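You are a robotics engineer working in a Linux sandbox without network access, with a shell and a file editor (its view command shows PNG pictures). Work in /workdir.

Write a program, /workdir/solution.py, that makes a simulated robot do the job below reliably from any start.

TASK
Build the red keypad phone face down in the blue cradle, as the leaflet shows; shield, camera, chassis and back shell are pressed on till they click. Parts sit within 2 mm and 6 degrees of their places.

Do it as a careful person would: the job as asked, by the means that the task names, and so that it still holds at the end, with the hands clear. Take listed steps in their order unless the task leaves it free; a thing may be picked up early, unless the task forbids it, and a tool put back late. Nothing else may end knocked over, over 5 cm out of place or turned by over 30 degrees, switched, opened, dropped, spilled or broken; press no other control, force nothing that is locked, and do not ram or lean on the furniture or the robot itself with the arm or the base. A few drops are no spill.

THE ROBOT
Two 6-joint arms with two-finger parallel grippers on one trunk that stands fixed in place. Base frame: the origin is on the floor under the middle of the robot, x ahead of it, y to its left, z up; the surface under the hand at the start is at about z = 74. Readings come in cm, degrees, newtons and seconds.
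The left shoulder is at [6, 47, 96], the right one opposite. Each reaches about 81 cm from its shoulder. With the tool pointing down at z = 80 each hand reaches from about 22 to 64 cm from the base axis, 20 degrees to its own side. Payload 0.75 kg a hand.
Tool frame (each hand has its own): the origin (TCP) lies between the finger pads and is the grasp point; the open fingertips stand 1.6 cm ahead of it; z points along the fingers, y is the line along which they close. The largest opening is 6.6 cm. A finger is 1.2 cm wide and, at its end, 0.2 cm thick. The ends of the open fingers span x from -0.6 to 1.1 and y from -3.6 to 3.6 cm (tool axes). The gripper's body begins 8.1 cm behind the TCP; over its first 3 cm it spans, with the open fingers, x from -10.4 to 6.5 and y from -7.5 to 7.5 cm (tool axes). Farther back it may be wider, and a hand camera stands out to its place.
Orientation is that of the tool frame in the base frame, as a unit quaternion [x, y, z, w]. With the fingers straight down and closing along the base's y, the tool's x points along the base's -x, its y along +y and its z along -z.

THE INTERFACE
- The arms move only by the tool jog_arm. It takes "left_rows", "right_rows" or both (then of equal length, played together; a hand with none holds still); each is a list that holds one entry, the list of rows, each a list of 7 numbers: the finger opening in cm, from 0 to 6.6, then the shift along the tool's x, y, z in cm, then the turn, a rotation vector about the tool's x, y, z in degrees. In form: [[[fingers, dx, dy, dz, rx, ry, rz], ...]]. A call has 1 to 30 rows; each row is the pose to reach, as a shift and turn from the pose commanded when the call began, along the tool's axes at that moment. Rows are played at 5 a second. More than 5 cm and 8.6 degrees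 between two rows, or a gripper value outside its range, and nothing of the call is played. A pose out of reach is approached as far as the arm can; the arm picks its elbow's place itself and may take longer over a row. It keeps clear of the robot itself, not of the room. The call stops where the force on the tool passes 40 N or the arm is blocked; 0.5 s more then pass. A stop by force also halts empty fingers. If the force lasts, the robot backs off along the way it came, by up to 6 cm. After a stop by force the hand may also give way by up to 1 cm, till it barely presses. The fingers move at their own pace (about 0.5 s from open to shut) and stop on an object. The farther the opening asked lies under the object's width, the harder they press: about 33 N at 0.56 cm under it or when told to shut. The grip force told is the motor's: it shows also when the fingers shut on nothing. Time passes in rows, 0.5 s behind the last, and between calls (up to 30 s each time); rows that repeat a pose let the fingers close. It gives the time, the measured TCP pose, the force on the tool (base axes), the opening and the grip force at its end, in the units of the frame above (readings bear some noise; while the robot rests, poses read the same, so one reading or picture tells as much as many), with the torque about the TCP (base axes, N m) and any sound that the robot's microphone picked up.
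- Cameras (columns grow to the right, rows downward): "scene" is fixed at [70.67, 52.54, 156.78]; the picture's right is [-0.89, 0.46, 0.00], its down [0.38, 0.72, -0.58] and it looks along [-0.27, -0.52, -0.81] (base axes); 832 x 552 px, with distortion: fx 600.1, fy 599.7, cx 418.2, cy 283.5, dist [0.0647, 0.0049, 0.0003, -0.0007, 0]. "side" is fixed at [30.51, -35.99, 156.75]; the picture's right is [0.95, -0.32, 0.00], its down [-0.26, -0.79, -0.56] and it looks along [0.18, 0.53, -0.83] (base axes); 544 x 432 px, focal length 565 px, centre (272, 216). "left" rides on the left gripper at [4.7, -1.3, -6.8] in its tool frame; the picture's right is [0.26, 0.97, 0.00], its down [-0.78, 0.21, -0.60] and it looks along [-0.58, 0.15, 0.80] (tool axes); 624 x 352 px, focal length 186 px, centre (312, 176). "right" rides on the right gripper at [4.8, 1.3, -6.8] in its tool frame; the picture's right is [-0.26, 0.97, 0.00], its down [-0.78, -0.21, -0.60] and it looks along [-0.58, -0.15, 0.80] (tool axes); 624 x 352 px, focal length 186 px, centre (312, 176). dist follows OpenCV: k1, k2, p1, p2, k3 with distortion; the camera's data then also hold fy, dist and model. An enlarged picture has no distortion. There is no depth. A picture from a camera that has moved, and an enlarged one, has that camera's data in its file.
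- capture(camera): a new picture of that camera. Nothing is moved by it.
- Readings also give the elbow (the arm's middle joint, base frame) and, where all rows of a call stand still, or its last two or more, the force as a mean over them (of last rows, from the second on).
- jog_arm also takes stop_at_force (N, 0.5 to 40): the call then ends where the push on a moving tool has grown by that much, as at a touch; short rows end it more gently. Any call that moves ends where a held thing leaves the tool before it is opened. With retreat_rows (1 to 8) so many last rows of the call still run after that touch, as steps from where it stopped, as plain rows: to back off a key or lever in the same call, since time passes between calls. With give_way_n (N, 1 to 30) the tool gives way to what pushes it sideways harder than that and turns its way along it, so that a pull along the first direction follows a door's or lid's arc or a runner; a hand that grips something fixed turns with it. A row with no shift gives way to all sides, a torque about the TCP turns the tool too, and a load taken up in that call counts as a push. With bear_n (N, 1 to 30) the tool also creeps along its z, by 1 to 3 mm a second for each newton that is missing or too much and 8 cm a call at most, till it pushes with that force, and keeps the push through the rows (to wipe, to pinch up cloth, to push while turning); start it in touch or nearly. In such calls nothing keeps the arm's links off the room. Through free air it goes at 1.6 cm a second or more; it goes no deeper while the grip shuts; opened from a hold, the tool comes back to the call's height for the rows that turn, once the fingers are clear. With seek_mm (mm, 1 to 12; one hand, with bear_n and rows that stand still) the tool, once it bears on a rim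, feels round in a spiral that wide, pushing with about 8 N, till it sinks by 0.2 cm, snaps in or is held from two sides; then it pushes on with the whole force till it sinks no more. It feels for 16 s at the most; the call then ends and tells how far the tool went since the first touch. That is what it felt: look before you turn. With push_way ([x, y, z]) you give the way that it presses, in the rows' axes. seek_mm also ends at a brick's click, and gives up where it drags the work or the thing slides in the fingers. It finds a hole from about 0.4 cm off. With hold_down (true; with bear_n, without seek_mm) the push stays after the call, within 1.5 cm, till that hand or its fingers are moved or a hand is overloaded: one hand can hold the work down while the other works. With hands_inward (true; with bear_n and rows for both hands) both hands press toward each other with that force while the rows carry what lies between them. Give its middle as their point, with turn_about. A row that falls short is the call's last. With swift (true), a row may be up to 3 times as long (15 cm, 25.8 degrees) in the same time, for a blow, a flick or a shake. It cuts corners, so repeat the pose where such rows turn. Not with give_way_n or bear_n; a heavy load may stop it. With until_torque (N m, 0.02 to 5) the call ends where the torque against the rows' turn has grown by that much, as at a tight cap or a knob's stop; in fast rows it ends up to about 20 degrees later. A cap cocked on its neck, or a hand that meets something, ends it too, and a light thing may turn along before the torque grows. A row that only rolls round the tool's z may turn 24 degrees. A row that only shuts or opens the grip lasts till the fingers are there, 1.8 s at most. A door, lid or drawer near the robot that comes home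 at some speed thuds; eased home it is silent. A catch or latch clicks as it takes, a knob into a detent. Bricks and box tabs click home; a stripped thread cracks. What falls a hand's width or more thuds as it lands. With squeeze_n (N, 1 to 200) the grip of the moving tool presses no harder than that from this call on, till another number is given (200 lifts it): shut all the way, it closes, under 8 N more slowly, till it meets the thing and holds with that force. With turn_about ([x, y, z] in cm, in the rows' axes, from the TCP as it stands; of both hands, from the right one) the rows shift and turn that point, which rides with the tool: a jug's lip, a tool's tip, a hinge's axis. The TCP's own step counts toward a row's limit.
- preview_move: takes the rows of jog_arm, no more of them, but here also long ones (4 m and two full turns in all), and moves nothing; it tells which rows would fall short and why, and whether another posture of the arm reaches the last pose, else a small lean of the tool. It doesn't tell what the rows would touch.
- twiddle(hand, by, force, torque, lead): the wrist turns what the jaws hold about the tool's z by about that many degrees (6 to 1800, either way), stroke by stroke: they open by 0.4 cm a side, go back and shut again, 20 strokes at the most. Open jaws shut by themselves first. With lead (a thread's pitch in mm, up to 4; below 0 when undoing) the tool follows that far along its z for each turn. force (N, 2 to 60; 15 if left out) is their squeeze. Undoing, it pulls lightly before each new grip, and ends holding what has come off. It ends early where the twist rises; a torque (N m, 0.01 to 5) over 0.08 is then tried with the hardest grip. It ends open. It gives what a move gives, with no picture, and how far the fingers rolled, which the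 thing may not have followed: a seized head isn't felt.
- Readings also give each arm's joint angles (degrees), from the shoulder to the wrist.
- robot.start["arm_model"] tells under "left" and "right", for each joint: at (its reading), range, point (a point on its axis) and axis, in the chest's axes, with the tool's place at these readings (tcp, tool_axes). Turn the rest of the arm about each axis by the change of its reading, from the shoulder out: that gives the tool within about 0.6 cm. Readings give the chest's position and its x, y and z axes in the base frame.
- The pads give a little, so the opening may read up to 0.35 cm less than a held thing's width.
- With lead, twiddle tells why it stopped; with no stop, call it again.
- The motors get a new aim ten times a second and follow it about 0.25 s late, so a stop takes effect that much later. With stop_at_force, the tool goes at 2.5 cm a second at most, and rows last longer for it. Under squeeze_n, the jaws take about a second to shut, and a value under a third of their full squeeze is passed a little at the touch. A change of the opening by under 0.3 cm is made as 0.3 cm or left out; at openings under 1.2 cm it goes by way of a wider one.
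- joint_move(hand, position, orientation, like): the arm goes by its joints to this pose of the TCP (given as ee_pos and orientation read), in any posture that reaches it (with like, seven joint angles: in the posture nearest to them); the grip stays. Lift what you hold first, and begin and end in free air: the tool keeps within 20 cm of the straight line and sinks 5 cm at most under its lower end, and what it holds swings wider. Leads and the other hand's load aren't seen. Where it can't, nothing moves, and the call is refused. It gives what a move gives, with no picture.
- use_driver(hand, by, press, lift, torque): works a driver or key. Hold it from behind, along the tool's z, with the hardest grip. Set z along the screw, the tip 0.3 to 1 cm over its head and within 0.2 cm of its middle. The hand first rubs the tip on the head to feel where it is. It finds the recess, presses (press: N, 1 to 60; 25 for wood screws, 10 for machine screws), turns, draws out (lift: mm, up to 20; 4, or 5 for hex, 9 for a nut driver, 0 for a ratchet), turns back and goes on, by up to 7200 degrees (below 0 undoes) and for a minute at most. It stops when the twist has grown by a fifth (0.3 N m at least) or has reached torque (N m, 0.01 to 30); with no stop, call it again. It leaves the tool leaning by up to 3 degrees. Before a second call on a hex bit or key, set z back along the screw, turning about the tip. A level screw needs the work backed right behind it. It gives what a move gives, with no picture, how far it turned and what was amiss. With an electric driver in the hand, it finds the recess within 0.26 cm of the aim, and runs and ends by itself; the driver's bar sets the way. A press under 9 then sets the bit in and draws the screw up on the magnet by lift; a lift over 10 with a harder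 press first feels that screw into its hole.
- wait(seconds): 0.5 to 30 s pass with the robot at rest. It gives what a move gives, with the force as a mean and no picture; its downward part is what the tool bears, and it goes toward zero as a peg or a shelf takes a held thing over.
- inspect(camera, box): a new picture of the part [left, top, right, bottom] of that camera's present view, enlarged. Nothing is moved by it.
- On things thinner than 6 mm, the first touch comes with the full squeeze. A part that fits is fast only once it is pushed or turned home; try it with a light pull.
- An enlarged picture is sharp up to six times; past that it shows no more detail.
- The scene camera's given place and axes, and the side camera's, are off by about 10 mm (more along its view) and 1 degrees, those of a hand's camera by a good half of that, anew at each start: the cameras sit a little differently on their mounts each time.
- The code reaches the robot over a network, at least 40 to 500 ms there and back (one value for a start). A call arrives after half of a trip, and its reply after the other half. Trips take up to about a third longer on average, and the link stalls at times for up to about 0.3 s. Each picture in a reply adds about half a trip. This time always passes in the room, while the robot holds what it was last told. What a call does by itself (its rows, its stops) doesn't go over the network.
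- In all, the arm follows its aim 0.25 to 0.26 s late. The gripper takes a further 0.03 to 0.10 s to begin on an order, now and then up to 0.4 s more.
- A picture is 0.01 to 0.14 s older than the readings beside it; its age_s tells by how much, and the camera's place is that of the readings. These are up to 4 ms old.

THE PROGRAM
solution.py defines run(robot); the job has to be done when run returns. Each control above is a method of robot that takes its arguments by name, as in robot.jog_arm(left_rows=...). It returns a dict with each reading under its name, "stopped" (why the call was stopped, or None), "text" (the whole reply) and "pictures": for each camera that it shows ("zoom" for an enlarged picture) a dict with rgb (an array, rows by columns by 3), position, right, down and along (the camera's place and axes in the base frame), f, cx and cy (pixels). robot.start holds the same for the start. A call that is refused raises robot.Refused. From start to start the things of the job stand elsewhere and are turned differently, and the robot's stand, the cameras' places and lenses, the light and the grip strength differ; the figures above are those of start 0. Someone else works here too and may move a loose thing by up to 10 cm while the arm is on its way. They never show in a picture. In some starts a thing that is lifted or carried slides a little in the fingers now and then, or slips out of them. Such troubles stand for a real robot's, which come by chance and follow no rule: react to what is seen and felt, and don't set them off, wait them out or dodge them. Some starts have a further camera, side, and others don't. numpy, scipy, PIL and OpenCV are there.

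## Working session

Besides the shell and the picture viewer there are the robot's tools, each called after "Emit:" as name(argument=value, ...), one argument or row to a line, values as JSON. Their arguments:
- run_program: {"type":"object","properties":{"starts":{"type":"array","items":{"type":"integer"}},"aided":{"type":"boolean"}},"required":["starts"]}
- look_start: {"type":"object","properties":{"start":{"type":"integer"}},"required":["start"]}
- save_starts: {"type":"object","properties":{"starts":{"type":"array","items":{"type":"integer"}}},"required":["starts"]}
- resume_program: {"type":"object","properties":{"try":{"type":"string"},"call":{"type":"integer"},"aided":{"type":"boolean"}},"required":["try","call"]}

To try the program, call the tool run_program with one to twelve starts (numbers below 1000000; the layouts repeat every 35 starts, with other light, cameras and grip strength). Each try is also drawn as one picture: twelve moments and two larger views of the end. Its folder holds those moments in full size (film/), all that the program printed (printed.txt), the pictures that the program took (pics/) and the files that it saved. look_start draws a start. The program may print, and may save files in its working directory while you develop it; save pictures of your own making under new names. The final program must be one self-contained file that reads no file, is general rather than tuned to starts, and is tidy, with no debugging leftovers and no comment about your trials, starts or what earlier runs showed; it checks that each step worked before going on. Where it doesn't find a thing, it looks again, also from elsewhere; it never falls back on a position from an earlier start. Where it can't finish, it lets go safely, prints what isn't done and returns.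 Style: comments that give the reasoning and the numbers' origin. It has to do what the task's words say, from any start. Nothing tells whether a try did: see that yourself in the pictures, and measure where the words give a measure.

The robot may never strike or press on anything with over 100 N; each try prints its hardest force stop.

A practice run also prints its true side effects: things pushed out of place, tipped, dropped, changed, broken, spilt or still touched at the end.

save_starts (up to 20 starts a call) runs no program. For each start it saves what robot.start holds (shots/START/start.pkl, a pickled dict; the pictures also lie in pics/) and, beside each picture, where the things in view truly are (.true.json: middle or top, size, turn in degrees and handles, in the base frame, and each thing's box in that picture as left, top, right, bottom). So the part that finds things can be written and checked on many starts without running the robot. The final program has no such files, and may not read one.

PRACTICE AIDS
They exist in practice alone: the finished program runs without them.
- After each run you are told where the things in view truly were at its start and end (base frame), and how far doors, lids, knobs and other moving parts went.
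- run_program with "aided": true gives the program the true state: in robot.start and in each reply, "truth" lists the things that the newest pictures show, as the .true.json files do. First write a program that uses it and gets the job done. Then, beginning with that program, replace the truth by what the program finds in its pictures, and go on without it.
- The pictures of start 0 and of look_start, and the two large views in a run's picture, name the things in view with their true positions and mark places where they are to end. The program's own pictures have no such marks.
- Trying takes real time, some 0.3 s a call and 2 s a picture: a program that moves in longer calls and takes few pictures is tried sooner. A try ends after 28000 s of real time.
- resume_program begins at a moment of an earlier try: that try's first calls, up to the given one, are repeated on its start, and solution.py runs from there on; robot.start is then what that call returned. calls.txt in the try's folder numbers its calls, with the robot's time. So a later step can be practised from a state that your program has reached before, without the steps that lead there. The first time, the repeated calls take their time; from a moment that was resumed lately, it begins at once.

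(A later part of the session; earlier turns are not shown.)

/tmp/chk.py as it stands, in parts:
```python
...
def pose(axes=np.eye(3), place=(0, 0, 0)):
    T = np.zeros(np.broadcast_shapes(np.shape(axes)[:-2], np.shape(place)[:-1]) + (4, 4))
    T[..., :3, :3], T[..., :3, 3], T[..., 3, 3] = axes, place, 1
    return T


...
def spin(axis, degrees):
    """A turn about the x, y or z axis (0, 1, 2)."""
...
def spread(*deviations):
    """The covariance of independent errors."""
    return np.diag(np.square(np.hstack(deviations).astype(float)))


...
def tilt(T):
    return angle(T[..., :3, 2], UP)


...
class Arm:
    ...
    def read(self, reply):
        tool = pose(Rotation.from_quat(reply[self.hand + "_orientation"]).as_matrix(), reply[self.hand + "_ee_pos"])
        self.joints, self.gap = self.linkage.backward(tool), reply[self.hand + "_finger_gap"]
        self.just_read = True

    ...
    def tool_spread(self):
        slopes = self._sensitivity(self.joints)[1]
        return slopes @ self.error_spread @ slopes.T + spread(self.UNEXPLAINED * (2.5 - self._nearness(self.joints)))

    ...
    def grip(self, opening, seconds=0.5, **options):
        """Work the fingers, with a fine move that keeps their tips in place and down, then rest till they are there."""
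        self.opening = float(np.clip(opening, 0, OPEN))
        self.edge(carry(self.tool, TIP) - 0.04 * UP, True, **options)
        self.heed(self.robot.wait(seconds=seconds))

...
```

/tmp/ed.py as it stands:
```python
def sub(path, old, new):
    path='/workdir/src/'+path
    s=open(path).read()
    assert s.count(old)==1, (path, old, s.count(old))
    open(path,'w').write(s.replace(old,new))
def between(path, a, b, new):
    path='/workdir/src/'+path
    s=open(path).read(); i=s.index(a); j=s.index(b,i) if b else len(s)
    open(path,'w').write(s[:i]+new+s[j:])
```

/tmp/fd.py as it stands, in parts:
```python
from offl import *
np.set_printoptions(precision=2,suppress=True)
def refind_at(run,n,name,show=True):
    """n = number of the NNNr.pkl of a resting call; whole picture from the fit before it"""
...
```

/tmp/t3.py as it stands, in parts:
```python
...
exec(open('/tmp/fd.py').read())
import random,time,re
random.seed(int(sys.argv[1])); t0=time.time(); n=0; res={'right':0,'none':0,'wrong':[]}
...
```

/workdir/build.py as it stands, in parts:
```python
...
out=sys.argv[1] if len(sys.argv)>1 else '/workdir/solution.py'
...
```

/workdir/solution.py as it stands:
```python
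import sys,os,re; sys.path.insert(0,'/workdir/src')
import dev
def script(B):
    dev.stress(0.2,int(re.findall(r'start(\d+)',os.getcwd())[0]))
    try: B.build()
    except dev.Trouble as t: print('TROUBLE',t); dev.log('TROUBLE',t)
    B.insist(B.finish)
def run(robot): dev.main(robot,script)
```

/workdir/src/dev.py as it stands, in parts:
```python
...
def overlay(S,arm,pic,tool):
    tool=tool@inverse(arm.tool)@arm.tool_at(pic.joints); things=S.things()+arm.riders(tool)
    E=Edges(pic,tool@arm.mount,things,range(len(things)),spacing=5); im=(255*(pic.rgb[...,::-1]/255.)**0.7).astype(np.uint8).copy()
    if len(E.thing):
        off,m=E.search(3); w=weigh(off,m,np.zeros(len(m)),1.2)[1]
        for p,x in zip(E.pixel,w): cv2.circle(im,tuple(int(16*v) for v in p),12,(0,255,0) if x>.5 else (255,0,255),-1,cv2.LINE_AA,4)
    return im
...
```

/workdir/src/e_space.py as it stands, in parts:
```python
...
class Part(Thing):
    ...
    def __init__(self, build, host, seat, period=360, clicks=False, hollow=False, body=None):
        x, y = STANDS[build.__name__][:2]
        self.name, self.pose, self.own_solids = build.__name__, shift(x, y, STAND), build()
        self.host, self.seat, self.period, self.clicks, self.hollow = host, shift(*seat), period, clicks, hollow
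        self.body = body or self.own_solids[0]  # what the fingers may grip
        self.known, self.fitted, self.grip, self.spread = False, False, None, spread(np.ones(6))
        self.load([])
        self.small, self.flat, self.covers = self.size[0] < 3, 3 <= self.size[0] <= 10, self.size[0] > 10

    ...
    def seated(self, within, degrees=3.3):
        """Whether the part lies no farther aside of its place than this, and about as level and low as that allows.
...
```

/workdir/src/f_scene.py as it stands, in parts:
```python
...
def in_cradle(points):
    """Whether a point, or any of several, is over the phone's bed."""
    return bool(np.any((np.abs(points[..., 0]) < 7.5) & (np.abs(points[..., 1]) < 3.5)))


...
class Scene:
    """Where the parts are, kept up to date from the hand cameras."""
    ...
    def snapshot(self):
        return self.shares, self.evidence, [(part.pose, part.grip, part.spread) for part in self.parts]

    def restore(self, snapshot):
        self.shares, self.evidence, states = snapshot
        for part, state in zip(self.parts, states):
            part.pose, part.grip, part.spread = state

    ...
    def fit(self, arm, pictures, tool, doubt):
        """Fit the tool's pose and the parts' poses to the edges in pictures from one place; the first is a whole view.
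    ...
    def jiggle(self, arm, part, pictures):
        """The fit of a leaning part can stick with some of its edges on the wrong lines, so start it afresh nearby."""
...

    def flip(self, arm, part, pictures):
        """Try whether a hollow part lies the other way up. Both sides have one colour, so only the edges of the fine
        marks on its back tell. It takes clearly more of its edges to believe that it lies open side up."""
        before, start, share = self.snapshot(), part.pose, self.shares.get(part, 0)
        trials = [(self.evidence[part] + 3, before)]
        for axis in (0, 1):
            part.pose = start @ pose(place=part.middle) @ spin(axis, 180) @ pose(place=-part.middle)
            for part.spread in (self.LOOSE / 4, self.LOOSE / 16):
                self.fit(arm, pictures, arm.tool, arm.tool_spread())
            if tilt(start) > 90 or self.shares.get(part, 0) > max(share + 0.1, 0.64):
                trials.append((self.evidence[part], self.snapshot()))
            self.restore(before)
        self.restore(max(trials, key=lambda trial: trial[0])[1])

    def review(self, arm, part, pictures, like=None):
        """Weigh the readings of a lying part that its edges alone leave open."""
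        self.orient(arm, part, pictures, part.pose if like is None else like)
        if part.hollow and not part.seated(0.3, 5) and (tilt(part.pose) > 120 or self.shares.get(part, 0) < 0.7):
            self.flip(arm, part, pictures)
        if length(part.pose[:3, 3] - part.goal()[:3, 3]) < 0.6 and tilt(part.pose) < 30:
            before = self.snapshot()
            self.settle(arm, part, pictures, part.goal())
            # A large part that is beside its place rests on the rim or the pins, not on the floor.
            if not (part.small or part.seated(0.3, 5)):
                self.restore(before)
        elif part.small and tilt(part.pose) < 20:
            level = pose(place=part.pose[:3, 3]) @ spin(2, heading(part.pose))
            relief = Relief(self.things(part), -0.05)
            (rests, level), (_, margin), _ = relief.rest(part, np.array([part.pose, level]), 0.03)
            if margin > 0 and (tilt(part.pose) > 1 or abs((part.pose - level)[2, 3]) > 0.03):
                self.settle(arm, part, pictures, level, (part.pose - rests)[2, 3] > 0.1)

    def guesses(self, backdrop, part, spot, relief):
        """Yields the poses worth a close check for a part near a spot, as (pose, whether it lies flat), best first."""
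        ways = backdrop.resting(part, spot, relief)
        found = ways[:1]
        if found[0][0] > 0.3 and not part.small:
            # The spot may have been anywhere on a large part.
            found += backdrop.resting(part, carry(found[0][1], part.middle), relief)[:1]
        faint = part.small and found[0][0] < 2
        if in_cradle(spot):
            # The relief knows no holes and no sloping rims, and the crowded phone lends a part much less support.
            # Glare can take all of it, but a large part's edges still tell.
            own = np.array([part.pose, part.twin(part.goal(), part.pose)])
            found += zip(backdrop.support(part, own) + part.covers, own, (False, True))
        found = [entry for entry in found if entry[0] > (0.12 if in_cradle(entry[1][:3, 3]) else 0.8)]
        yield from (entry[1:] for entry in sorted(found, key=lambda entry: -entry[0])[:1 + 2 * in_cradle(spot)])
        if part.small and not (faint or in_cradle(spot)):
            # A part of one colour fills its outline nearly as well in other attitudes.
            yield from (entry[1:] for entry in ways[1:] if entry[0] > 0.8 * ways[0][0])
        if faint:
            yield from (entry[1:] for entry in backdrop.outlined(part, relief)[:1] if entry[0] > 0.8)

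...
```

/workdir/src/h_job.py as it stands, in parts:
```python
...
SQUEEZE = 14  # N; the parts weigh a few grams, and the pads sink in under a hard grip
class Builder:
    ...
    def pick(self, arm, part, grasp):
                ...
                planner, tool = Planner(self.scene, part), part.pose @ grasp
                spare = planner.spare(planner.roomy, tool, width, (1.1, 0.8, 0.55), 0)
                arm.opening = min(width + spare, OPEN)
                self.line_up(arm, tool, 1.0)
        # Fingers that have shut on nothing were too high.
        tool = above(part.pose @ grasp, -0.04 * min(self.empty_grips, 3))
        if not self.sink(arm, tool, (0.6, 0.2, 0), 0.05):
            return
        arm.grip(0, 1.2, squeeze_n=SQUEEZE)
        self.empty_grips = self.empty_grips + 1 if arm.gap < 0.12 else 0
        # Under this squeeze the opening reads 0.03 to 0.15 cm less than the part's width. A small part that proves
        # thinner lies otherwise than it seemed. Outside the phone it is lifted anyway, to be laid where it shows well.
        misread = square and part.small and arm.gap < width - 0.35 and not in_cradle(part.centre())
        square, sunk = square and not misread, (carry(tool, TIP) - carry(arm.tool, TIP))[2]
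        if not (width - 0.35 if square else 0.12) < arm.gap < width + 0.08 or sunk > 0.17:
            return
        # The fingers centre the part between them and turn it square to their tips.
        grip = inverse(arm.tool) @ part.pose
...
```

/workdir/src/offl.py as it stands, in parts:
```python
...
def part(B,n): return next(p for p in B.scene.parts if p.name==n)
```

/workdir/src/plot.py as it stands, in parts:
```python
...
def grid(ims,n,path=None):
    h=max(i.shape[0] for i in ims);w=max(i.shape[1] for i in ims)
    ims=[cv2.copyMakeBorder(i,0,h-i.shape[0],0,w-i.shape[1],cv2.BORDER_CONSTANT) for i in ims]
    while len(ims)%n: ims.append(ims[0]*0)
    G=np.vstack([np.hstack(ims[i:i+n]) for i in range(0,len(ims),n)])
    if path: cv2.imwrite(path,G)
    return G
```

```bash
cd /workdir && grep -a -E "shield" runs/054_start22099/log.txt | head -8 | cut -c1-200; ./py - <<'EOF'
exec(open('/tmp/fd.py').read())
from plot import grid
ims=[]
o=Scene.review
def rv(S,arm,p,pics,*a):
    b=dev.fmt(p.pose),round(S.shares.get(p,0),2),round(S.evidence[p]); 
    if len(ims)<4: ims.append(dev.overlay(S,arm,pics[1],arm.tool))
    o(S,arm,p,pics,*a); print('    ',*b,'->',dev.fmt(p.pose),round(S.shares.get(p,0),2),round(S.evidence[p]))
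Scene.review=rv
for k in range(5):
    r,B,arm,p,pics=refind_at('054_start22099',19,'shield')
    if tilt(p.pose)>90 and len(ims)<6: ims.append(dev.overlay(B.scene,arm,pics[1],arm.tool))
grid(ims[:6],2,'/workdir/v/a.png')
EOF
```

```text
[25 37]  hunt shield
[28 43]    resting shield [ -2.01 -20.02   0.34] 0.64(-1.41 -20.04 0.40 h112.5 t0.0) 0.61(-1.37 -20.19 0.40 h-73.7 t0.0) 0.42(-1.24 -20.16 0.77 h-68.1 t13.7)
[29 43]    resting shield [ -7.28 -13.3    0.37] 1.29(-6.94 -13.34 0.81 h179.2 t21.2) 1.22(-6.98 -13.38 0.79 h0.2 t24.7) 0.74(-6.47 -13.52 2.00 h166.0 t90.0)
[29 43]    refind shield [ 0.07  0.01  0.   -2.24  7.49  1.  ]
[29 43]   find shield True (-6.98 -13.34 0.81 h1.1 t29.8)
[102 171] shield True d[-0.02 -0.06 -0.01] yaw1 tilt30/30
[410 576] ===== shield
[410 576]  PICK shield (-6.95 -13.36 0.84 h1.3 t30.1) right lean44 camlowFalse room22.0 tip [ 0.31 -0.    0.17] z0.05 w2.60
     (-6.98 -13.34 0.81 h-179.2 t29.8) 0.73 46 -> (-6.98 -13.34 0.81 h1.0 t29.9) 0.73 46
22099 19 shield True (-6.98 -13.34 0.81 h1.0 t29.9) 0.73
     (-6.98 -13.34 0.81 h1.1 t29.8) 0.73 46 -> (-6.98 -13.34 0.81 h1.1 t29.8) 0.73 46
22099 19 shield True (-6.98 -13.34 0.81 h1.1 t29.8) 0.73
     (-7.06 -13.34 0.78 h-0.6 t37.4) 0.62 29 -> (-7.28 -13.36 1.06 h7.1 t142.9) 0.79 38
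22099 19 shield True (-7.28 -13.36 1.06 h7.1 t142.9) 0.79
     (-6.98 -13.34 0.81 h1.0 t29.8) 0.73 47 -> (-6.98 -13.34 0.81 h1.0 t29.8) 0.73 47
22099 19 shield True (-6.98 -13.34 0.81 h1.0 t29.8) 0.73
     (-6.97 -13.34 0.82 h-179.1 t29.9) 0.72 45 -> (-6.97 -13.34 0.82 h1.0 t30.0) 0.73 46
22099 19 shield True (-6.97 -13.34 0.82 h1.0 t30.0) 0.73
```

View /workdir/v/a.png

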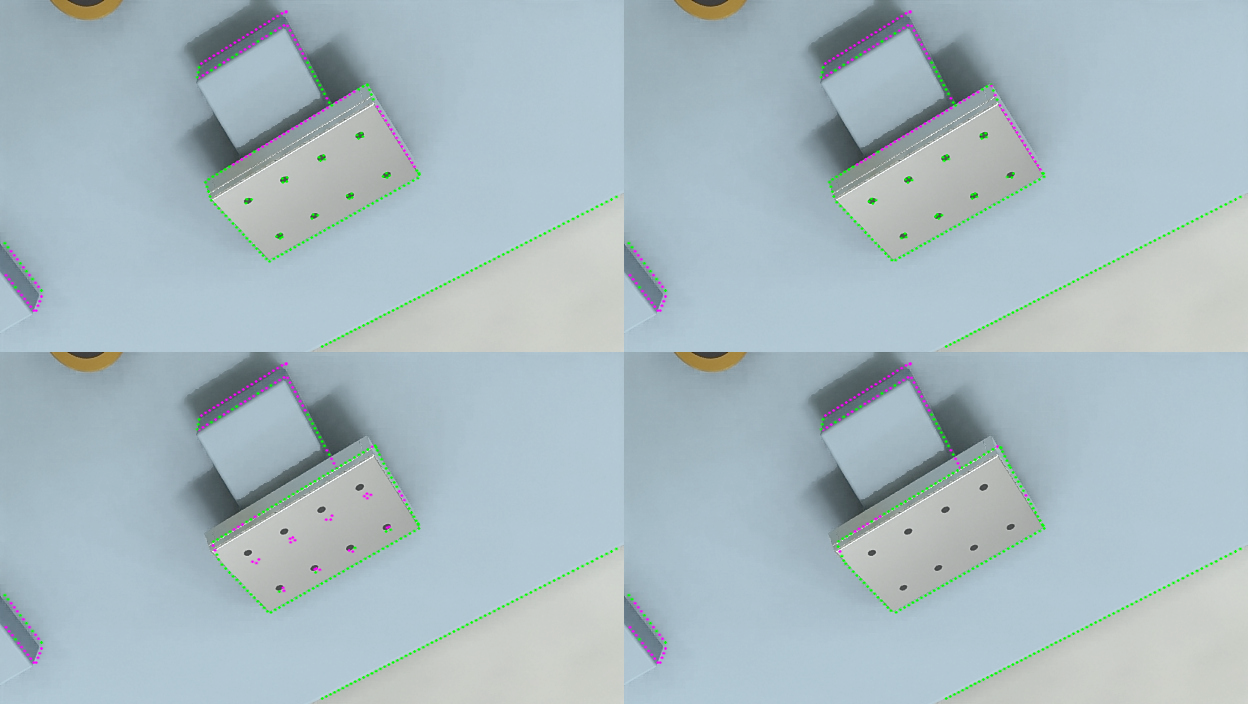

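```bash
cd /workdir && grep -n "def state" -A14 src/dev.py | cut -c1-220 && ./py - <<'EOF'
from ed import *
between('f_scene.py','    def flip(self','    def review(self','''    def flip(self, arm, part, pictures):
        """Try whether a hollow part lies the other way up. Both sides have one colour, so only the edges of the fine
        marks on its back tell. A fit that merely misses those must not make it seem to lie open side up."""
        over = tilt(part.pose) > 90
        if not over:
            self.jiggle(arm, part, pictures)
        before, start, share = self.snapshot(), part.pose, self.shares.get(part, 0)
        trials = [(self.evidence[part] + 3, before)]
        for axis in (0, 1):
            part.pose = start @ pose(place=part.middle) @ spin(axis, 180) @ pose(place=-part.middle)
            for part.spread in (self.LOOSE / 4, self.LOOSE / 16):
                self.fit(arm, pictures, arm.tool, arm.tool_spread())
            if over and self.shares.get(part, 0) < 0.7:
                self.jiggle(arm, part, pictures)
            if over or self.shares.get(part, 0) > max(share + 0.1, 0.64):
                trials.append((self.evidence[part], self.snapshot()))
            self.restore(before)
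        self.restore(max(trials, key=lambda trial: trial[0])[1])

''')
sub('f_scene.py','''        if part.hollow and not part.seated(0.3, 5) and (tilt(part.pose) > 120 or self.shares.get(part, 0) < 0.7):
            self.flip''','''        doubtful = part.handled and self.shares.get(part, 0) < 0.66 and not part.seated(0.6, 10)
        if part.hollow and (doubtful or tilt(part.pose) > 120):
            self.flip''')
sub('e_space.py','''        self.known, self.fitted, self.grip, self.spread = False, False, None, spread(np.ones(6))''','''        self.known, self.handled, self.fitted, self.grip, self.spread = False, False, False, None, spread(np.ones(6))''')
sub('h_job.py','''        arm.grip(0, 1.2, squeeze_n=SQUEEZE)
''','''        part.handled = True
        arm.grip(0, 1.2, squeeze_n=SQUEEZE)
''')
sub('f_scene.py','''        if part.small and not (faint or in_cradle(spot)):
            # A part of one colour fills its outline nearly as well in other attitudes.''','''        if part.small and part.handled and not (faint or in_cradle(spot)):
            # A part of one colour fills its outline nearly as well in the other attitudes that a fall may give it.''')
EOF
sed -i 's/    zoom=dev.unpack(d\[.pics.\]\[0\]);/    p.handled=HANDLED; zoom=dev.unpack(d["pics"][0]);/; s/^np.set_printoptions/HANDLED=True\nnp.set_printoptions/' /tmp/fd.py; sed -i 's/^import random,time,re/import random,time,re; HANDLED=False/' /tmp/t3.py
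(./py - <<'EOF'
exec(open('/tmp/fd.py').read())
import time
for k in range(6): refind_at('054_start22099',19,'shield')
for run,name,L in [('054_start27015','shield',(313,318,325,335,344)),('054_start22099','shell',(406,414,433,438,478)),('054_start24905','camera',(259,268))]:
    for n in L: t=time.time(); refind_at(run,n,name); print('   ',round(time.time()-t))
EOF
) | tr '\n' '|' | sed 's/|    / /g; s/|/\n/g' & ./py /tmp/t3.py 2 200; wait
```

```text
29:def state(B):
30-    return dict(parts=[(p.pose,p.grip,p.spread,p.known) for p in B.scene.parts],active=B.active and B.active.hand,
31-        fitted=[p.name for p in B.scene.parts if p.fitted],misc=(B.taken_from,B.hold_seen),
32-        arms=[{**{k:v for k,v in vars(a).items() if k not in('robot','fingers','held','reply','whole','other')},'held':a.held and a.held.name} for a in B.arms])
33-def restore(B,st):
34-    P={p.name:p for p in B.scene.parts}
35-    for p,s in zip(B.scene.parts,st['parts']): p.pose,p.grip,p.spread,p.known=s
36-    for a,s in zip(B.arms,st['arms']): vars(a).update({k:v for k,v in s.items() if k!='band'}); a.held=P.get(s['held'])
37-    B.active=next((a for a in B.arms if a.hand==st['active']),None); [setattr(p,'fitted',p.name in st['fitted']) for p in B.scene.parts]; B.taken_from,B.hold_seen=st.get('misc',(None,False))
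38-def overlay(S,arm,pic,tool):
39-    tool=tool@inverse(arm.tool)@arm.tool_at(pic.joints); things=S.things()+arm.riders(tool)
40-    E=Edges(pic,tool@arm.mount,things,range(len(things)),spacing=5); im=(255*(pic.rgb[...,::-1]/255.)**0.7).astype(np.uint8).copy()
41-    if len(E.thing):
42-        off,m=E.search(3); w=weigh(off,m,np.zeros(len(m)),1.2)[1]
43-        for p,x in zip(E.pixel,w): cv2.circle(im,tuple(int(16*v) for v in p),12,(0,255,0) if x>.5 else (255,0,255),-1,cv2.LINE_AA,4)
22099 19 shield True (-6.98 -13.34 0.81 h1.0 t29.9) 0.73
22099 19 shield True (-6.98 -13.34 0.81 h1.1 t29.8) 0.73
22099 19 shield True (-7.28 -13.36 1.06 h7.1 t142.9) 0.79
22099 19 shield True (-7.28 -13.36 1.07 h6.2 t142.9) 0.79
22099 19 shield True (-7.01 -13.32 0.72 h1.2 t29.7) 0.71
22099 19 shield True (-6.98 -13.34 0.81 h1.1 t29.8) 0.73
27015 313 shield True (-1.55 -18.80 0.76 h-0.5 t180.0) 0.69 17
27015 318 shield True (-1.57 -18.79 0.76 h163.4 t179.4) 0.67 18
27015 325 shield True (-1.44 -18.85 0.74 h131.6 t167.9) 0.73 4
27015 335 shield True (-1.54 -18.81 0.78 h-166.6 t179.3) 0.84 4
27015 344 shield True (-1.57 -18.92 0.80 h1.0 t173.8) 0.8 4
22099 406 shell True (0.97 -2.44 2.71 h0.9 t21.0) 0.73 12
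22099 414 shell True (0.98 -2.48 2.52 h1.7 t21.5) 0.72 8
22099 433 shell True (-9.29 -19.24 0.57 h151.3 t5.9) 0.66 3
22099 438 shell True (-9.46 -19.19 1.36 h20.7 t172.4) 0.8 3
22099 478 shell True (6.99 19.95 1.81 h121.5 t178.1) 0.81 5
24905 259 camera True (-4.36 -17.35 1.19 h-14.2 t120.9) 0.75 1
24905 268 camera True (-4.35 -17.37 1.19 h-14.4 t121.0) 0.78 1
1021 {'right': 121, 'none': 28, 'wrong': []}
```

```bash
cd /workdir && python3 build.py && cp solution.py final_v2.py && rm -rf src_bak12 && cp -r src src_bak12 && python3 -c "
import ast,random
s=open('solution.py').read(); ast.parse(s); print(len(s.splitlines()), max(map(len,s.splitlines())))
import os,re
used={int(re.findall(r'start(\d+)',d)[0]) for d in os.listdir('runs') if 'start' in d}
r=random.SystemRandom(); out=[]
while len(out)<11:
    n=r.randrange(30000,999999)
    if n not in used and n%35 not in [o%35 for o in out]: out.append(n)
print(out,[o%35 for o in out])
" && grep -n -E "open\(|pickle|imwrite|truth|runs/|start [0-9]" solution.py
```

```text
twice: []
undefined: set()
2300 lines; too long: []
2300 120
[126386, 646584, 34718, 736027, 855026, 980426, 738768, 776903, 400002, 771924, 749161] [1, 29, 33, 12, 11, 6, 23, 8, 22, 34, 21]
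```

Emit:
run_program(
  starts=[21398,126386,646584,34718,736027,855026,980426,738768,776903,400002,771924,749161],
)

```text
start 21398: the program ran to its end; ended at 1432 s after 1037 calls; force stops 0; side effects: none; picture: runs/055_start21398/film.png
truly, at the start (base frame, cm): front housing middle [58.0, 12.0, 75.6], turned -90.0 degrees; display module middle [45.5, 28.8, 75.3], turned -90.0 degrees; rubber keypad middle [45.5, 12.0, 75.4], turned -90.0 degrees; earpiece capsule middle [51.6, 27.7, 74.6], turned -88.0 degrees; blue microphone middle [44.8, -15.0, 74.6], turned -96.0 degrees; green main board middle [58.0, -8.0, 75.3], turned -90.0 degrees; brass buzzer motor middle [45.5, -8.3, 74.6], turned -65.0 degrees; round loudspeaker middle [54.9, 26.7, 74.7], turned -85.0 degrees; white torch lamp middle [44.2, 21.8, 74.7], turned -100.0 degrees; yellow battery middle [45.5, -22.2, 75.4], turned -90.0 degrees; processor shield middle [48.9, -15.1, 74.6], turned -101.0 degrees; camera module middle [58.3, -25.1, 74.9], turned -83.0 degrees; grey chassis middle [58.0, 21.0, 75.7], turned -90.0 degrees; red back shell middle [58.0, -17.0, 75.5], turned -90.0 degrees; stage clip middle [45.3, -36.0, 75.8], turned -90.0 degrees; microscope column middle [62.0, -34.8, 83.3], turned -90.0 degrees
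truly, at the end (base frame, cm): front housing middle [51.5, 2.0, 75.9], turned -90.0 degrees; display module middle [53.5, 2.0, 75.8], turned -90.0 degrees; rubber keypad middle [48.6, 2.0, 75.7], turned -90.0 degrees; earpiece capsule middle [56.8, 1.9, 75.8], turned -89.0 degrees; green main board middle [51.5, 2.0, 76.2], turned -90.0 degrees; brass buzzer motor middle [46.8, 0.7, 76.3], turned -83.0 degrees; round loudspeaker middle [47.2, 2.0, 77.0], turned -146.0 degrees; white torch lamp middle [56.2, 3.5, 77.0], turned -160.0 degrees; yellow battery middle [51.9, 1.9, 77.0], turned -90.0 degrees; processor shield middle [48.7, 2.0, 76.3], turned -90.0 degrees; camera module middle [56.3, 2.0, 76.6], turned -92.0 degrees; grey chassis middle [51.5, 2.0, 76.3], turned -90.0 degrees; red back shell middle [51.5, 2.0, 77.1], turned -90.0 degrees; stage clip middle [45.3, -41.5, 75.8], turned -90.0 degrees; stage clip middle [45.3, -36.0, 75.8], turned -90.0 degrees; stage plate middle [45.5, -50.0, 74.9], turned -90.0 degrees

start 126386: the program ran to its end; ended at 1459 s after 1197 calls; force stops 0; side effects: none; picture: runs/055_start126386/film.png
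truly, at the start (base frame, cm): front housing middle [53.0, 7.0, 75.6], turned -90.0 degrees; display module middle [40.5, 23.8, 75.3], turned -90.0 degrees; rubber keypad middle [40.5, 7.0, 75.4], turned -90.0 degrees; earpiece capsule middle [44.1, 13.4, 74.6], turned -106.0 degrees; blue microphone middle [41.7, -22.3, 74.6], turned -83.0 degrees; green main board middle [53.0, -13.0, 75.3], turned -90.0 degrees; brass buzzer motor middle [43.7, -15.2, 74.6], turned -91.0 degrees; round loudspeaker middle [55.2, 24.2, 74.7], turned -97.0 degrees; white torch lamp middle [44.5, 16.7, 74.7], turned -96.0 degrees; yellow battery middle [40.5, -27.2, 75.4], turned -90.0 degrees; processor shield middle [40.3, -16.4, 75.3], turned -106.0 degrees; camera module middle [51.9, -27.6, 74.9], turned -89.0 degrees; grey chassis middle [53.0, 16.0, 75.7], turned -90.0 degrees; red back shell middle [53.0, -22.0, 75.5], turned -90.0 degrees; keypad phone leaflet middle [71.5, -0.7, 87.3], turned -90.0 degrees
truly, at the end (base frame, cm): front housing middle [46.5, -3.0, 75.9], turned -90.0 degrees; display module middle [48.6, -2.9, 75.8], turned -90.0 degrees; rubber keypad middle [43.7, -2.9, 75.7], turned -90.0 degrees; green main board middle [46.6, -2.9, 76.2], turned -90.0 degrees; round loudspeaker middle [42.3, -2.9, 77.0], turned -138.0 degrees; white torch lamp middle [51.2, -1.4, 77.0], turned 22.0 degrees; yellow battery middle [46.9, -3.0, 77.0], turned -90.0 degrees; camera module middle [51.4, -2.9, 76.6], turned -90.0 degrees; grey chassis middle [46.5, -3.0, 76.3], turned -90.0 degrees; red back shell middle [46.5, -3.0, 77.1], turned -90.0 degrees; stage clip middle [40.3, -41.0, 75.8], turned -90.0 degrees; stage clip middle [40.3, -46.5, 75.8], turned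 -90.0 degrees; teal back cover middle [43.8, 50.5, 76.3], turned -90.0 degrees; stage plate middle [40.5, -55.0, 74.9], turned -90.0 degrees; microscope column middle [57.0, -39.8, 83.3], turned -90.0 degrees; height spacer middle [49.2, -57.2, 76.5], turned -90.0 degrees

start 646584: the program ran to its end; ended at 1309 s after 978 calls; force stops 0; side effects: none; picture: runs/055_start646584/film.png
truly, at the start (base frame, cm): front housing middle [53.0, 17.0, 75.6], turned -90.0 degrees; display module middle [40.5, 33.8, 75.3], turned -90.0 degrees; rubber keypad middle [40.5, 17.0, 75.4], turned -90.0 degrees; earpiece capsule middle [50.8, 32.2, 74.6], turned -77.0 degrees; blue microphone middle [44.0, -9.9, 74.6], turned -108.0 degrees; green main board middle [53.0, -3.0, 75.3], turned -90.0 degrees; brass buzzer motor middle [40.4, -3.4, 74.6], turned -87.0 degrees; round loudspeaker middle [54.7, 33.3, 74.7], turned -68.0 degrees; white torch lamp middle [41.4, 28.0, 75.0], turned -75.0 degrees; yellow battery middle [40.5, -17.2, 75.4], turned -91.0 degrees; processor shield middle [44.3, -3.1, 74.6], turned -80.0 degrees; camera module middle [47.9, -19.6, 74.9], turned -103.0 degrees; grey chassis middle [53.0, 26.0, 75.7], turned -90.0 degrees; red back shell middle [53.0, -12.0, 75.5], turned -90.0 degrees; stage clip middle [40.3, -31.0, 75.8], turned -90.0 degrees; microscope column middle [57.0, -29.8, 83.3], turned -90.0 degrees
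truly, at the end (base frame, cm): front housing middle [46.5, 7.0, 75.9], turned -90.0 degrees; display module middle [48.5, 7.0, 75.8], turned -90.0 degrees; rubber keypad middle [43.6, 7.0, 75.7], turned -90.0 degrees; blue microphone middle [40.9, 6.9, 75.8], turned -90.0 degrees; green main board middle [46.5, 7.0, 76.2], turned -90.0 degrees; brass buzzer motor middle [41.8, 5.7, 76.3], turned -80.0 degrees; round loudspeaker middle [42.2, 7.0, 77.0], turned 102.0 degrees; yellow battery middle [46.8, 7.0, 77.0], turned -89.0 degrees; processor shield middle [43.7, 7.0, 76.3], turned -89.0 degrees; camera module middle [51.3, 7.0, 76.6], turned -83.0 degrees; grey chassis middle [46.5, 7.0, 76.3], turned -89.0 degrees; red back shell middle [46.5, 7.0, 77.1], turned -90.0 degrees; stage clip middle [40.3, -36.5, 75.8], turned -90.0 degrees; stage plate middle [40.5, -45.0, 74.9], turned -90.0 degrees; stage clip middle [40.3, -31.0, 75.8], turned -90.0 degrees; height spacer middle [49.2, -47.2, 76.5], turned -90.0 degrees

start 34718: the program ran to its end; ended at 1586 s after 1005 calls; force stops 0; side effects: none; picture: runs/055_start34718/film.png
truly, at the start (base frame, cm): front housing middle [58.0, 12.0, 75.6], turned -90.0 degrees; display module middle [45.5, 28.8, 75.3], turned -90.0 degrees; rubber keypad middle [45.5, 12.0, 75.4], turned -90.0 degrees; earpiece capsule middle [47.9, 21.5, 74.6], turned -100.0 degrees; blue microphone middle [44.7, -17.4, 74.6], turned -119.0 degrees; green main board middle [58.0, -8.0, 75.3], turned -90.0 degrees; brass buzzer motor middle [47.8, -5.9, 74.6], turned -80.0 degrees; round loudspeaker middle [51.5, 27.2, 74.7], turned -89.0 degrees; white torch lamp middle [44.7, 17.0, 74.7],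 turned -91.0 degrees; yellow battery middle [45.2, -22.0, 75.4], turned -90.0 degrees; processor shield middle [46.4, -11.4, 75.1], turned -82.0 degrees; camera module middle [56.5, -22.9, 74.9], turned -64.0 degrees; grey chassis middle [58.0, 21.0, 75.7], turned -90.0 degrees; red back shell middle [57.7, -17.1, 75.5], turned -92.0 degrees; stage clip middle [45.3, -36.0, 75.8], turned -90.0 degrees; microscope column middle [62.0, -34.8, 83.3], turned -90.0 degrees
truly, at the end (base frame, cm): front housing middle [51.5, 1.9, 75.9], turned -90.0 degrees; display module middle [53.5, 1.9, 75.8], turned -90.0 degrees; rubber keypad middle [48.6, 2.0, 75.7], turned -90.0 degrees; earpiece capsule middle [56.8, 1.9, 75.8], turned -91.0 degrees; green main board middle [51.5, 1.9, 76.2], turned -90.0 degrees; brass buzzer motor middle [46.8, 0.7, 76.3], turned -158.0 degrees; round loudspeaker middle [47.2, 2.0, 77.0], turned -107.0 degrees; white torch lamp middle [56.2, 3.5, 77.0], turned -30.0 degrees; yellow battery middle [51.9, 1.9, 77.0], turned -90.0 degrees; processor shield middle [48.7, 2.0, 76.3], turned -90.0 degrees; camera module middle [56.3, 1.9, 76.6], turned -91.0 degrees; grey chassis middle [51.5, 1.9, 76.3], turned -90.0 degrees; red back shell middle [51.5, 1.9, 77.1], turned -90.0 degrees; stage clip middle [45.3, -41.5, 75.8], turned -90.0 degrees; stage clip middle [45.3, -36.0, 75.8], turned -90.0 degrees; stage plate middle [45.5, -50.0, 74.9], turned -90.0 degrees

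start 736027: the program ran to its end; ended at 1297 s after 956 calls; force stops 0; side effects: none; picture: runs/055_start736027/film.png
truly, at the start (base frame, cm): front housing middle [58.3, 11.9, 75.6], turned -87.0 degrees; display module middle [45.5, 28.8, 75.3], turned -90.0 degrees; rubber keypad middle [45.5, 12.0, 75.4], turned -90.0 degrees; earpiece capsule middle [51.8, 27.9, 74.6], turned -103.0 degrees; blue microphone middle [48.3, -17.2, 74.6], turned -76.0 degrees; green main board middle [58.0, -8.0, 75.3], turned -90.0 degrees; brass buzzer motor middle [45.4, -4.9, 74.6], turned -99.0 degrees; round loudspeaker middle [56.8, 27.0, 74.7], turned -83.0 degrees; white torch lamp middle [46.5, 19.4, 74.7], turned -87.0 degrees; yellow battery middle [45.5, -22.2, 75.4], turned -90.0 degrees; processor shield middle [45.5, -11.3, 75.3], turned -90.0 degrees; camera module middle [55.1, -22.7, 74.9], turned -115.0 degrees; grey chassis middle [58.0, 21.0, 75.7], turned -90.0 degrees; red back shell middle [58.0, -17.0, 75.5], turned -90.0 degrees; stage clip middle [45.3, -36.0, 75.8], turned -90.0 degrees; microscope column middle [62.0, -34.8, 83.3], turned -90.0 degrees
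truly, at the end (base frame, cm): front housing middle [51.5, 1.9, 75.9], turned -90.0 degrees; display module middle [53.5, 1.9, 75.8], turned -90.0 degrees; rubber keypad middle [48.6, 1.9, 75.7], turned -90.0 degrees; earpiece capsule middle [56.8, 1.9, 75.8], turned -89.0 degrees; green main board middle [51.5, 1.9, 76.2], turned -90.0 degrees; round loudspeaker middle [47.2, 2.0, 77.0], turned 156.0 degrees; white torch lamp middle [56.2, 3.5, 77.0], turned 18.0 degrees; yellow battery middle [51.8, 1.9, 77.0], turned -90.0 degrees; processor shield middle [48.7, 1.9, 76.3], turned -90.0 degrees; grey chassis middle [51.5, 1.9, 76.3], turned -90.0 degrees; red back shell middle [51.5, 1.9, 77.1], turned -90.0 degrees; stage clip middle [45.3, -41.5, 75.8], turned -90.0 degrees; stage clip middle [45.3, -36.0, 75.8], turned -90.0 degrees; stage plate middle [45.5, -50.0, 74.9], turned -90.0 degrees; teal back cover middle [48.8, 55.5, 76.3], turned -90.0 degrees; height spacer middle [54.2, -52.2, 76.5], turned -90.0 degrees

start 855026: the program ran to its end; ended at 1417 s after 896 calls; force stops 0; side effects: none; picture: runs/055_start855026/film.png
truly, at the start (base frame, cm): front housing middle [53.0, 17.0, 75.6], turned -90.0 degrees; display module middle [40.5, 33.8, 75.3], turned -90.0 degrees; rubber keypad middle [40.5, 17.0, 75.4], turned -90.0 degrees; earpiece capsule middle [44.5, 21.8, 74.6], turned -100.0 degrees; blue microphone middle [38.7, -12.4, 74.6], turned -90.0 degrees; green main board middle [53.0, -3.0, 75.3], turned -90.0 degrees; brass buzzer motor middle [39.9, -0.1, 74.6], turned -86.0 degrees; round loudspeaker middle [54.5, 32.7, 74.7], turned -75.0 degrees; white torch lamp middle [43.7, 28.0, 74.7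], turned -72.0 degrees; yellow battery middle [40.5, -17.2, 75.4], turned -90.0 degrees; processor shield middle [44.3, -2.5, 74.6], turned -87.0 degrees; camera module middle [43.4, -10.4, 74.9], turned -96.0 degrees; grey chassis middle [53.0, 26.0, 75.7], turned -90.0 degrees; red back shell middle [53.0, -12.0, 75.5], turned -90.0 degrees; stage clip middle [40.3, -31.0, 75.8], turned -90.0 degrees; microscope column middle [57.0, -29.8, 83.3], turned -90.0 degrees
truly, at the end (base frame, cm): front housing middle [46.5, 7.0, 75.9], turned -90.0 degrees; display module middle [48.5, 7.0, 75.8], turned -90.0 degrees; rubber keypad middle [43.6, 6.9, 75.7], turned -90.0 degrees; earpiece capsule middle [51.8, 7.0, 75.8], turned -90.0 degrees; blue microphone middle [40.9, 7.0, 75.8], turned -89.0 degrees; green main board middle [46.5, 7.0, 76.2], turned -90.0 degrees; brass buzzer motor middle [41.8, 5.6, 76.3], turned 11.0 degrees; round loudspeaker middle [42.2, 7.0, 77.0], turned 164.0 degrees; white torch lamp middle [51.2, 8.6, 77.0], turned -133.0 degrees; yellow battery middle [46.9, 7.0, 77.0], turned -90.0 degrees; processor shield middle [43.7, 6.9, 76.3], turned -90.0 degrees; camera module middle [51.3, 7.0, 76.6], turned -90.0 degrees; grey chassis middle [46.5, 7.0, 76.3], turned -90.0 degrees; red back shell middle [46.5, 7.0, 77.1], turned -90.0 degrees; stage clip middle [40.3, -36.5, 75.8], turned -90.0 degrees; stage plate middle [40.5, -45.0, 74.9], turned -90.0 degrees

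start 980426: the program ran to its end; ended at 1213 s after 1054 calls; force stops 0; side effects: none; picture: runs/055_start980426/film.png
truly, at the start (base frame, cm): front housing middle [58.0, 12.0, 75.6], turned -90.0 degrees; display module middle [45.5, 28.8, 75.3], turned -90.0 degrees; rubber keypad middle [45.5, 12.0, 75.4], turned -90.0 degrees; earpiece capsule middle [45.8, 22.5, 75.3], turned -106.0 degrees; blue microphone middle [49.4, -8.0, 74.6], turned -111.0 degrees; green main board middle [58.0, -8.0, 75.3], turned -90.0 degrees; brass buzzer motor middle [46.7, -5.2, 74.6], turned -87.0 degrees; round loudspeaker middle [56.0, 28.8, 75.4], turned -90.0 degrees; white torch lamp middle [48.9, 19.1, 74.7], turned -104.0 degrees; yellow battery middle [46.6, -22.3, 75.4], turned -97.0 degrees; processor shield middle [49.0, -12.7, 74.6], turned -90.0 degrees; camera module middle [60.2, -25.0, 74.9], turned -102.0 degrees; grey chassis middle [58.0, 21.0, 75.7], turned -90.0 degrees; red back shell middle [58.2, -16.9, 75.5], turned -92.0 degrees; microscope base middle [53.5, -66.0, 76.5], turned -90.0 degrees; objective lens middle [64.0, -80.8, 77.0], turned -90.0 degrees
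truly, at the end (base frame, cm): front housing middle [51.5, 2.0, 75.9], turned -90.0 degrees; display module middle [53.5, 2.0, 75.8], turned -89.0 degrees; rubber keypad middle [48.6, 2.0, 75.7], turned -90.0 degrees; earpiece capsule middle [56.8, 2.1, 75.8], turned -90.0 degrees; green main board middle [51.5, 2.0, 76.2], turned -90.0 degrees; round loudspeaker middle [47.2, 1.9, 77.0], turned 31.0 degrees; white torch lamp middle [56.2, 3.7, 77.0], turned -103.0 degrees; yellow battery middle [51.9, 2.0, 77.0], turned -90.0 degrees; processor shield middle [48.7, 2.0, 76.3], turned -90.0 degrees; camera module middle [56.3, 2.1, 76.6], turned -89.0 degrees; grey chassis middle [51.5, 2.0, 76.3], turned -90.0 degrees; red back shell middle [51.5, 2.0, 77.1], turned -89.0 degrees; stage clip middle [45.3, -41.5, 75.8], turned -90.0 degrees; stage clip middle [45.3, -36.0, 75.8], turned -90.0 degrees; stage plate middle [45.5, -50.0, 74.9], turned -90.0 degrees; teal back cover middle [48.8, 55.5, 76.3], turned -90.0 degrees

start 738768: the program ran to its end; ended at 1411 s after 1070 calls; force stops 0; side effects: none; picture: runs/055_start738768/film.png
truly, at the start (base frame, cm): front housing middle [53.0, 17.0, 75.6], turned -90.0 degrees; display module middle [40.5, 33.8, 75.3], turned -90.0 degrees; rubber keypad middle [40.5, 17.0, 75.4], turned -90.0 degrees; earpiece capsule middle [44.6, 21.5, 74.6], turned -88.0 degrees; blue microphone middle [38.9, -12.2, 74.6], turned -99.0 degrees; green main board middle [53.0, -3.0, 75.3], turned -90.0 degrees; brass buzzer motor middle [43.8, -1.0, 74.6], turned -81.0 degrees; round loudspeaker middle [56.7, 32.9, 74.7], turned -116.0 degrees; white torch lamp middle [42.1, 27.0, 74.7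], turned -72.0 degrees; yellow battery middle [41.9, -16.9, 75.4], turned -91.0 degrees; processor shield middle [44.2, -5.7, 74.6], turned -84.0 degrees; camera module middle [57.2, -18.8, 74.9], turned -120.0 degrees; grey chassis middle [53.0, 26.0, 75.7], turned -90.0 degrees; red back shell middle [53.0, -12.0, 75.5], turned -90.0 degrees; stage clip middle [40.3, -31.0, 75.8], turned -90.0 degrees; microscope column middle [57.0, -29.8, 83.3], turned -90.0 degrees
truly, at the end (base frame, cm): front housing middle [46.5, 7.0, 75.9], turned -90.0 degrees; display module middle [48.5, 7.0, 75.8], turned -90.0 degrees; rubber keypad middle [43.6, 7.0, 75.7], turned -90.0 degrees; earpiece capsule middle [51.8, 7.1, 75.8], turned -90.0 degrees; blue microphone middle [40.9, 7.0, 75.8], turned -90.0 degrees; green main board middle [46.5, 7.0, 76.2], turned -90.0 degrees; brass buzzer motor middle [41.8, 5.7, 76.3], turned -61.0 degrees; round loudspeaker middle [42.2, 7.1, 77.0], turned -16.0 degrees; yellow battery middle [46.9, 7.1, 77.0], turned -90.0 degrees; processor shield middle [43.7, 7.0, 76.3], turned -91.0 degrees; camera module middle [51.3, 7.0, 76.6], turned -90.0 degrees; grey chassis middle [46.5, 7.0, 76.3], turned -90.0 degrees; red back shell middle [46.5, 7.0, 77.1], turned -90.0 degrees; stage clip middle [40.3, -36.5, 75.8], turned -90.0 degrees; stage plate middle [40.5, -45.0, 74.9], turned -90.0 degrees; stage clip middle [40.3, -31.0, 75.8], turned -90.0 degrees

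start 776903: the program ran to its end; ended at 1784 s after 1293 calls; force stops 0; side effects: none; picture: runs/055_start776903/film.png
truly, at the start (base frame, cm): front housing middle [53.0, 17.0, 75.6], turned -90.0 degrees; display module middle [40.5, 33.8, 75.3], turned -90.0 degrees; rubber keypad middle [40.5, 17.0, 75.4], turned -90.0 degrees; earpiece capsule middle [42.5, 27.2, 74.6], turned -96.0 degrees; blue microphone middle [40.1, -12.6, 74.6], turned -79.0 degrees; green main board middle [53.0, -3.0, 75.3], turned -90.0 degrees; brass buzzer motor middle [44.9, -4.7, 74.6], turned -75.0 degrees; round loudspeaker middle [52.8, 33.9, 75.0], turned -92.0 degrees; white torch lamp middle [39.5, 25.5, 74.7], turned -82.0 degrees; yellow battery middle [40.5, -17.2, 75.4], turned -90.0 degrees; processor shield middle [41.5, -6.1, 75.0], turned -91.0 degrees; camera module middle [50.4, -20.3, 75.1], turned -87.0 degrees; grey chassis middle [53.0, 26.0, 75.7], turned -90.0 degrees; red back shell middle [53.0, -12.0, 75.5], turned -90.0 degrees; stage clip middle [40.3, -31.0, 75.8], turned -90.0 degrees; teal back cover middle [43.8, 60.5, 76.3], turned -90.0 degrees
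truly, at the end (base frame, cm): front housing middle [46.5, 7.0, 75.9], turned -90.0 degrees; display module middle [48.6, 7.0, 75.8], turned -90.0 degrees; rubber keypad middle [43.7, 7.0, 75.7], turned -90.0 degrees; earpiece capsule middle [51.9, 7.0, 75.8], turned -90.0 degrees; green main board middle [46.6, 7.0, 76.2], turned -90.0 degrees; round loudspeaker middle [42.2, 7.0, 77.0], turned -115.0 degrees; white torch lamp middle [51.3, 8.5, 77.0], turned 58.0 degrees; yellow battery middle [46.9, 7.0, 77.0], turned -90.0 degrees; processor shield middle [43.8, 7.0, 76.3], turned -90.0 degrees; camera module middle [51.4, 6.9, 76.6], turned -90.0 degrees; grey chassis middle [46.5, 7.0, 76.3], turned -90.0 degrees; red back shell middle [46.5, 7.0, 77.1], turned -90.0 degrees; stage clip middle [40.3, -36.5, 75.8], turned -90.0 degrees; stage plate middle [40.5, -45.0, 74.9], turned -90.0 degrees; stage clip middle [40.3, -31.0, 75.8], turned -90.0 degrees; height spacer middle [49.2, -47.2, 76.5], turned -90.0 degrees

start 400002: the program ran to its end; ended at 1272 s after 996 calls; force stops 0; side effects: none; picture: runs/055_start400002/film.png
truly, at the start (base frame, cm): front housing middle [58.0, 12.0, 75.6], turned -90.0 degrees; display module middle [45.5, 28.8, 75.3], turned -90.0 degrees; rubber keypad middle [45.5, 12.0, 75.4], turned -90.0 degrees; earpiece capsule middle [58.0, 27.1, 74.6], turned -88.0 degrees; blue microphone middle [43.8, -15.2, 74.6], turned -94.0 degrees; green main board middle [58.0, -8.0, 75.3], turned -90.0 degrees; brass buzzer motor middle [49.8, -6.7, 74.6], turned -88.0 degrees; round loudspeaker middle [61.9, 28.3, 74.7], turned -101.0 degrees; white torch lamp middle [44.3, 19.7, 74.7],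 turned -101.0 degrees; yellow battery middle [45.5, -22.2, 75.4], turned -90.0 degrees; processor shield middle [46.9, -11.7, 74.9], turned -91.0 degrees; camera module middle [55.0, -23.1, 74.9], turned -107.0 degrees; grey chassis middle [58.0, 21.0, 75.7], turned -90.0 degrees; red back shell middle [58.0, -17.0, 75.5], turned -90.0 degrees; stage clip middle [45.3, -36.0, 75.8], turned -90.0 degrees; microscope column middle [62.0, -34.8, 83.3], turned -90.0 degrees
truly, at the end (base frame, cm): front housing middle [51.5, 2.0, 75.9], turned -90.0 degrees; display module middle [53.5, 2.0, 75.8], turned -90.0 degrees; rubber keypad middle [48.6, 2.0, 75.7], turned -90.0 degrees; green main board middle [51.5, 2.0, 76.2], turned -90.0 degrees; round loudspeaker middle [47.2, 2.0, 77.0], turned -119.0 degrees; yellow battery middle [51.9, 2.0, 77.0], turned -90.0 degrees; grey chassis middle [51.5, 2.0, 76.3], turned -90.0 degrees; red back shell middle [51.5, 2.0, 77.1], turned -90.0 degrees; stage clip middle [45.3, -41.5, 75.8], turned -90.0 degrees; stage clip middle [45.3, -36.0, 75.8], turned -90.0 degrees; stage plate middle [45.5, -50.0, 74.9], turned -90.0 degrees; teal back cover middle [48.8, 55.5, 76.3], turned -90.0 degrees; height spacer middle [54.2, -52.2, 76.5], turned -90.0 degrees; corroded charging board middle [43.0, 68.0, 75.3], turned -90.0 degrees; microscope column middle [62.0, -34.8, 83.3], turned -90.0 degrees

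start 771924: the program ran to its end; ended at 1208 s after 916 calls; force stops 0; side effects: none; picture: runs/055_start771924/film.png
truly, at the start (base frame, cm): front housing middle [53.0, 12.0, 75.6], turned -90.0 degrees; display module middle [40.5, 28.8, 75.3], turned -90.0 degrees; rubber keypad middle [40.5, 12.0, 75.4], turned -90.0 degrees; earpiece capsule middle [43.3, 17.1, 74.6], turned -89.0 degrees; blue microphone middle [39.3, -14.5, 74.6], turned -86.0 degrees; green main board middle [53.0, -8.0, 75.3], turned -90.0 degrees; brass buzzer motor middle [44.2, -8.1, 74.6], turned -100.0 degrees; round loudspeaker middle [49.7, 28.7, 75.2], turned -80.0 degrees; white torch lamp middle [43.9, 20.9, 74.7], turned -78.0 degrees; yellow battery middle [40.5, -22.2, 75.4], turned -90.0 degrees; processor shield middle [44.1, -12.2, 74.6], turned -96.0 degrees; camera module middle [55.8, -24.9, 74.9], turned -53.0 degrees; grey chassis middle [53.1, 20.9, 75.7], turned -88.0 degrees; red back shell middle [53.0, -17.0, 75.5], turned -90.0 degrees; stage clip middle [40.3, -36.0, 75.8], turned -90.0 degrees; microscope column middle [57.0, -34.8, 83.3], turned -90.0 degrees
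truly, at the end (base frame, cm): front housing middle [46.5, 2.0, 75.9], turned -90.0 degrees; display module middle [48.5, 2.0, 75.8], turned -90.0 degrees; rubber keypad middle [43.6, 2.0, 75.7], turned -90.0 degrees; earpiece capsule middle [51.7, 2.0, 75.8], turned -90.0 degrees; green main board middle [46.4, 2.1, 76.2], turned -90.0 degrees; round loudspeaker middle [42.2, 2.0, 77.0], turned 102.0 degrees; white torch lamp middle [51.2, 3.6, 77.0], turned -39.0 degrees; yellow battery middle [46.9, 2.0, 77.0], turned -90.0 degrees; processor shield middle [43.6, 2.1, 76.3], turned -90.0 degrees; camera module middle [51.2, 2.1, 76.6], turned -92.0 degrees; grey chassis middle [46.5, 2.0, 76.3], turned -90.0 degrees; red back shell middle [46.5, 2.0, 77.1], turned -90.0 degrees; stage clip middle [40.3, -41.5, 75.8], turned -90.0 degrees; stage clip middle [40.3, -36.0, 75.8], turned -90.0 degrees; stage plate middle [40.5, -50.0, 74.9], turned -90.0 degrees; teal back cover middle [43.8, 55.5, 76.3], turned -90.0 degrees

start 749161: the program ran to its end; ended at 1514 s after 1115 calls; force stops 0; side effects: none; picture: runs/055_start749161/film.png
truly, at the start (base frame, cm): front housing middle [58.0, 22.0, 75.6], turned -90.0 degrees; display module middle [45.5, 38.8, 75.3], turned -90.0 degrees; rubber keypad middle [45.5, 22.0, 75.4], turned -90.0 degrees; earpiece capsule middle [49.1, 29.1, 74.6], turned -88.0 degrees; blue microphone middle [44.4, -5.9, 74.6], turned -88.0 degrees; green main board middle [57.8, 2.0, 75.3], turned -90.0 degrees; brass buzzer motor middle [48.1, 5.0, 74.6], turned -88.0 degrees; round loudspeaker middle [52.0, 37.9, 74.7], turned -100.0 degrees; white torch lamp middle [45.5, 28.0, 75.4], turned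 -90.0 degrees; yellow battery middle [45.5, -12.2, 75.4], turned -90.0 degrees; processor shield middle [46.8, -0.6, 75.0], turned -74.0 degrees; camera module middle [52.9, -14.1, 75.0], turned -106.0 degrees; grey chassis middle [58.0, 31.0, 75.7], turned -90.0 degrees; red back shell middle [57.8, -6.8, 75.5], turned -92.0 degrees; stage clip middle [45.3, -26.0, 75.8], turned -90.0 degrees; microscope column middle [62.0, -24.8, 83.3], turned -90.0 degrees
truly, at the end (base frame, cm): front housing middle [51.5, 12.0, 75.9], turned -90.0 degrees; display module middle [53.5, 12.0, 75.8], turned -90.0 degrees; rubber keypad middle [48.6, 12.0, 75.7], turned -90.0 degrees; earpiece capsule middle [56.8, 12.0, 75.8], turned -90.0 degrees; green main board middle [51.5, 12.0, 76.2], turned -89.0 degrees; round loudspeaker middle [47.1, 12.0, 77.0], turned -120.0 degrees; white torch lamp middle [56.1, 13.6, 77.0], turned -29.0 degrees; yellow battery middle [51.9, 12.0, 77.0], turned -90.0 degrees; processor shield middle [48.7, 12.0, 76.3], turned -90.0 degrees; grey chassis middle [51.5, 12.0, 76.3], turned -90.0 degrees; red back shell middle [51.5, 12.0, 77.1], turned -90.0 degrees; stage plate middle [45.5, -40.0, 74.9], turned -90.0 degrees; stage clip middle [45.3, -31.5, 75.8], turned -90.0 degrees; stage clip middle [45.3, -26.0, 75.8], turned -90.0 degrees; height spacer middle [54.2, -42.2, 76.5], turned -90.0 degrees; microscope base middle [53.5, -56.0, 76.5], turned -90.0 degrees
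```

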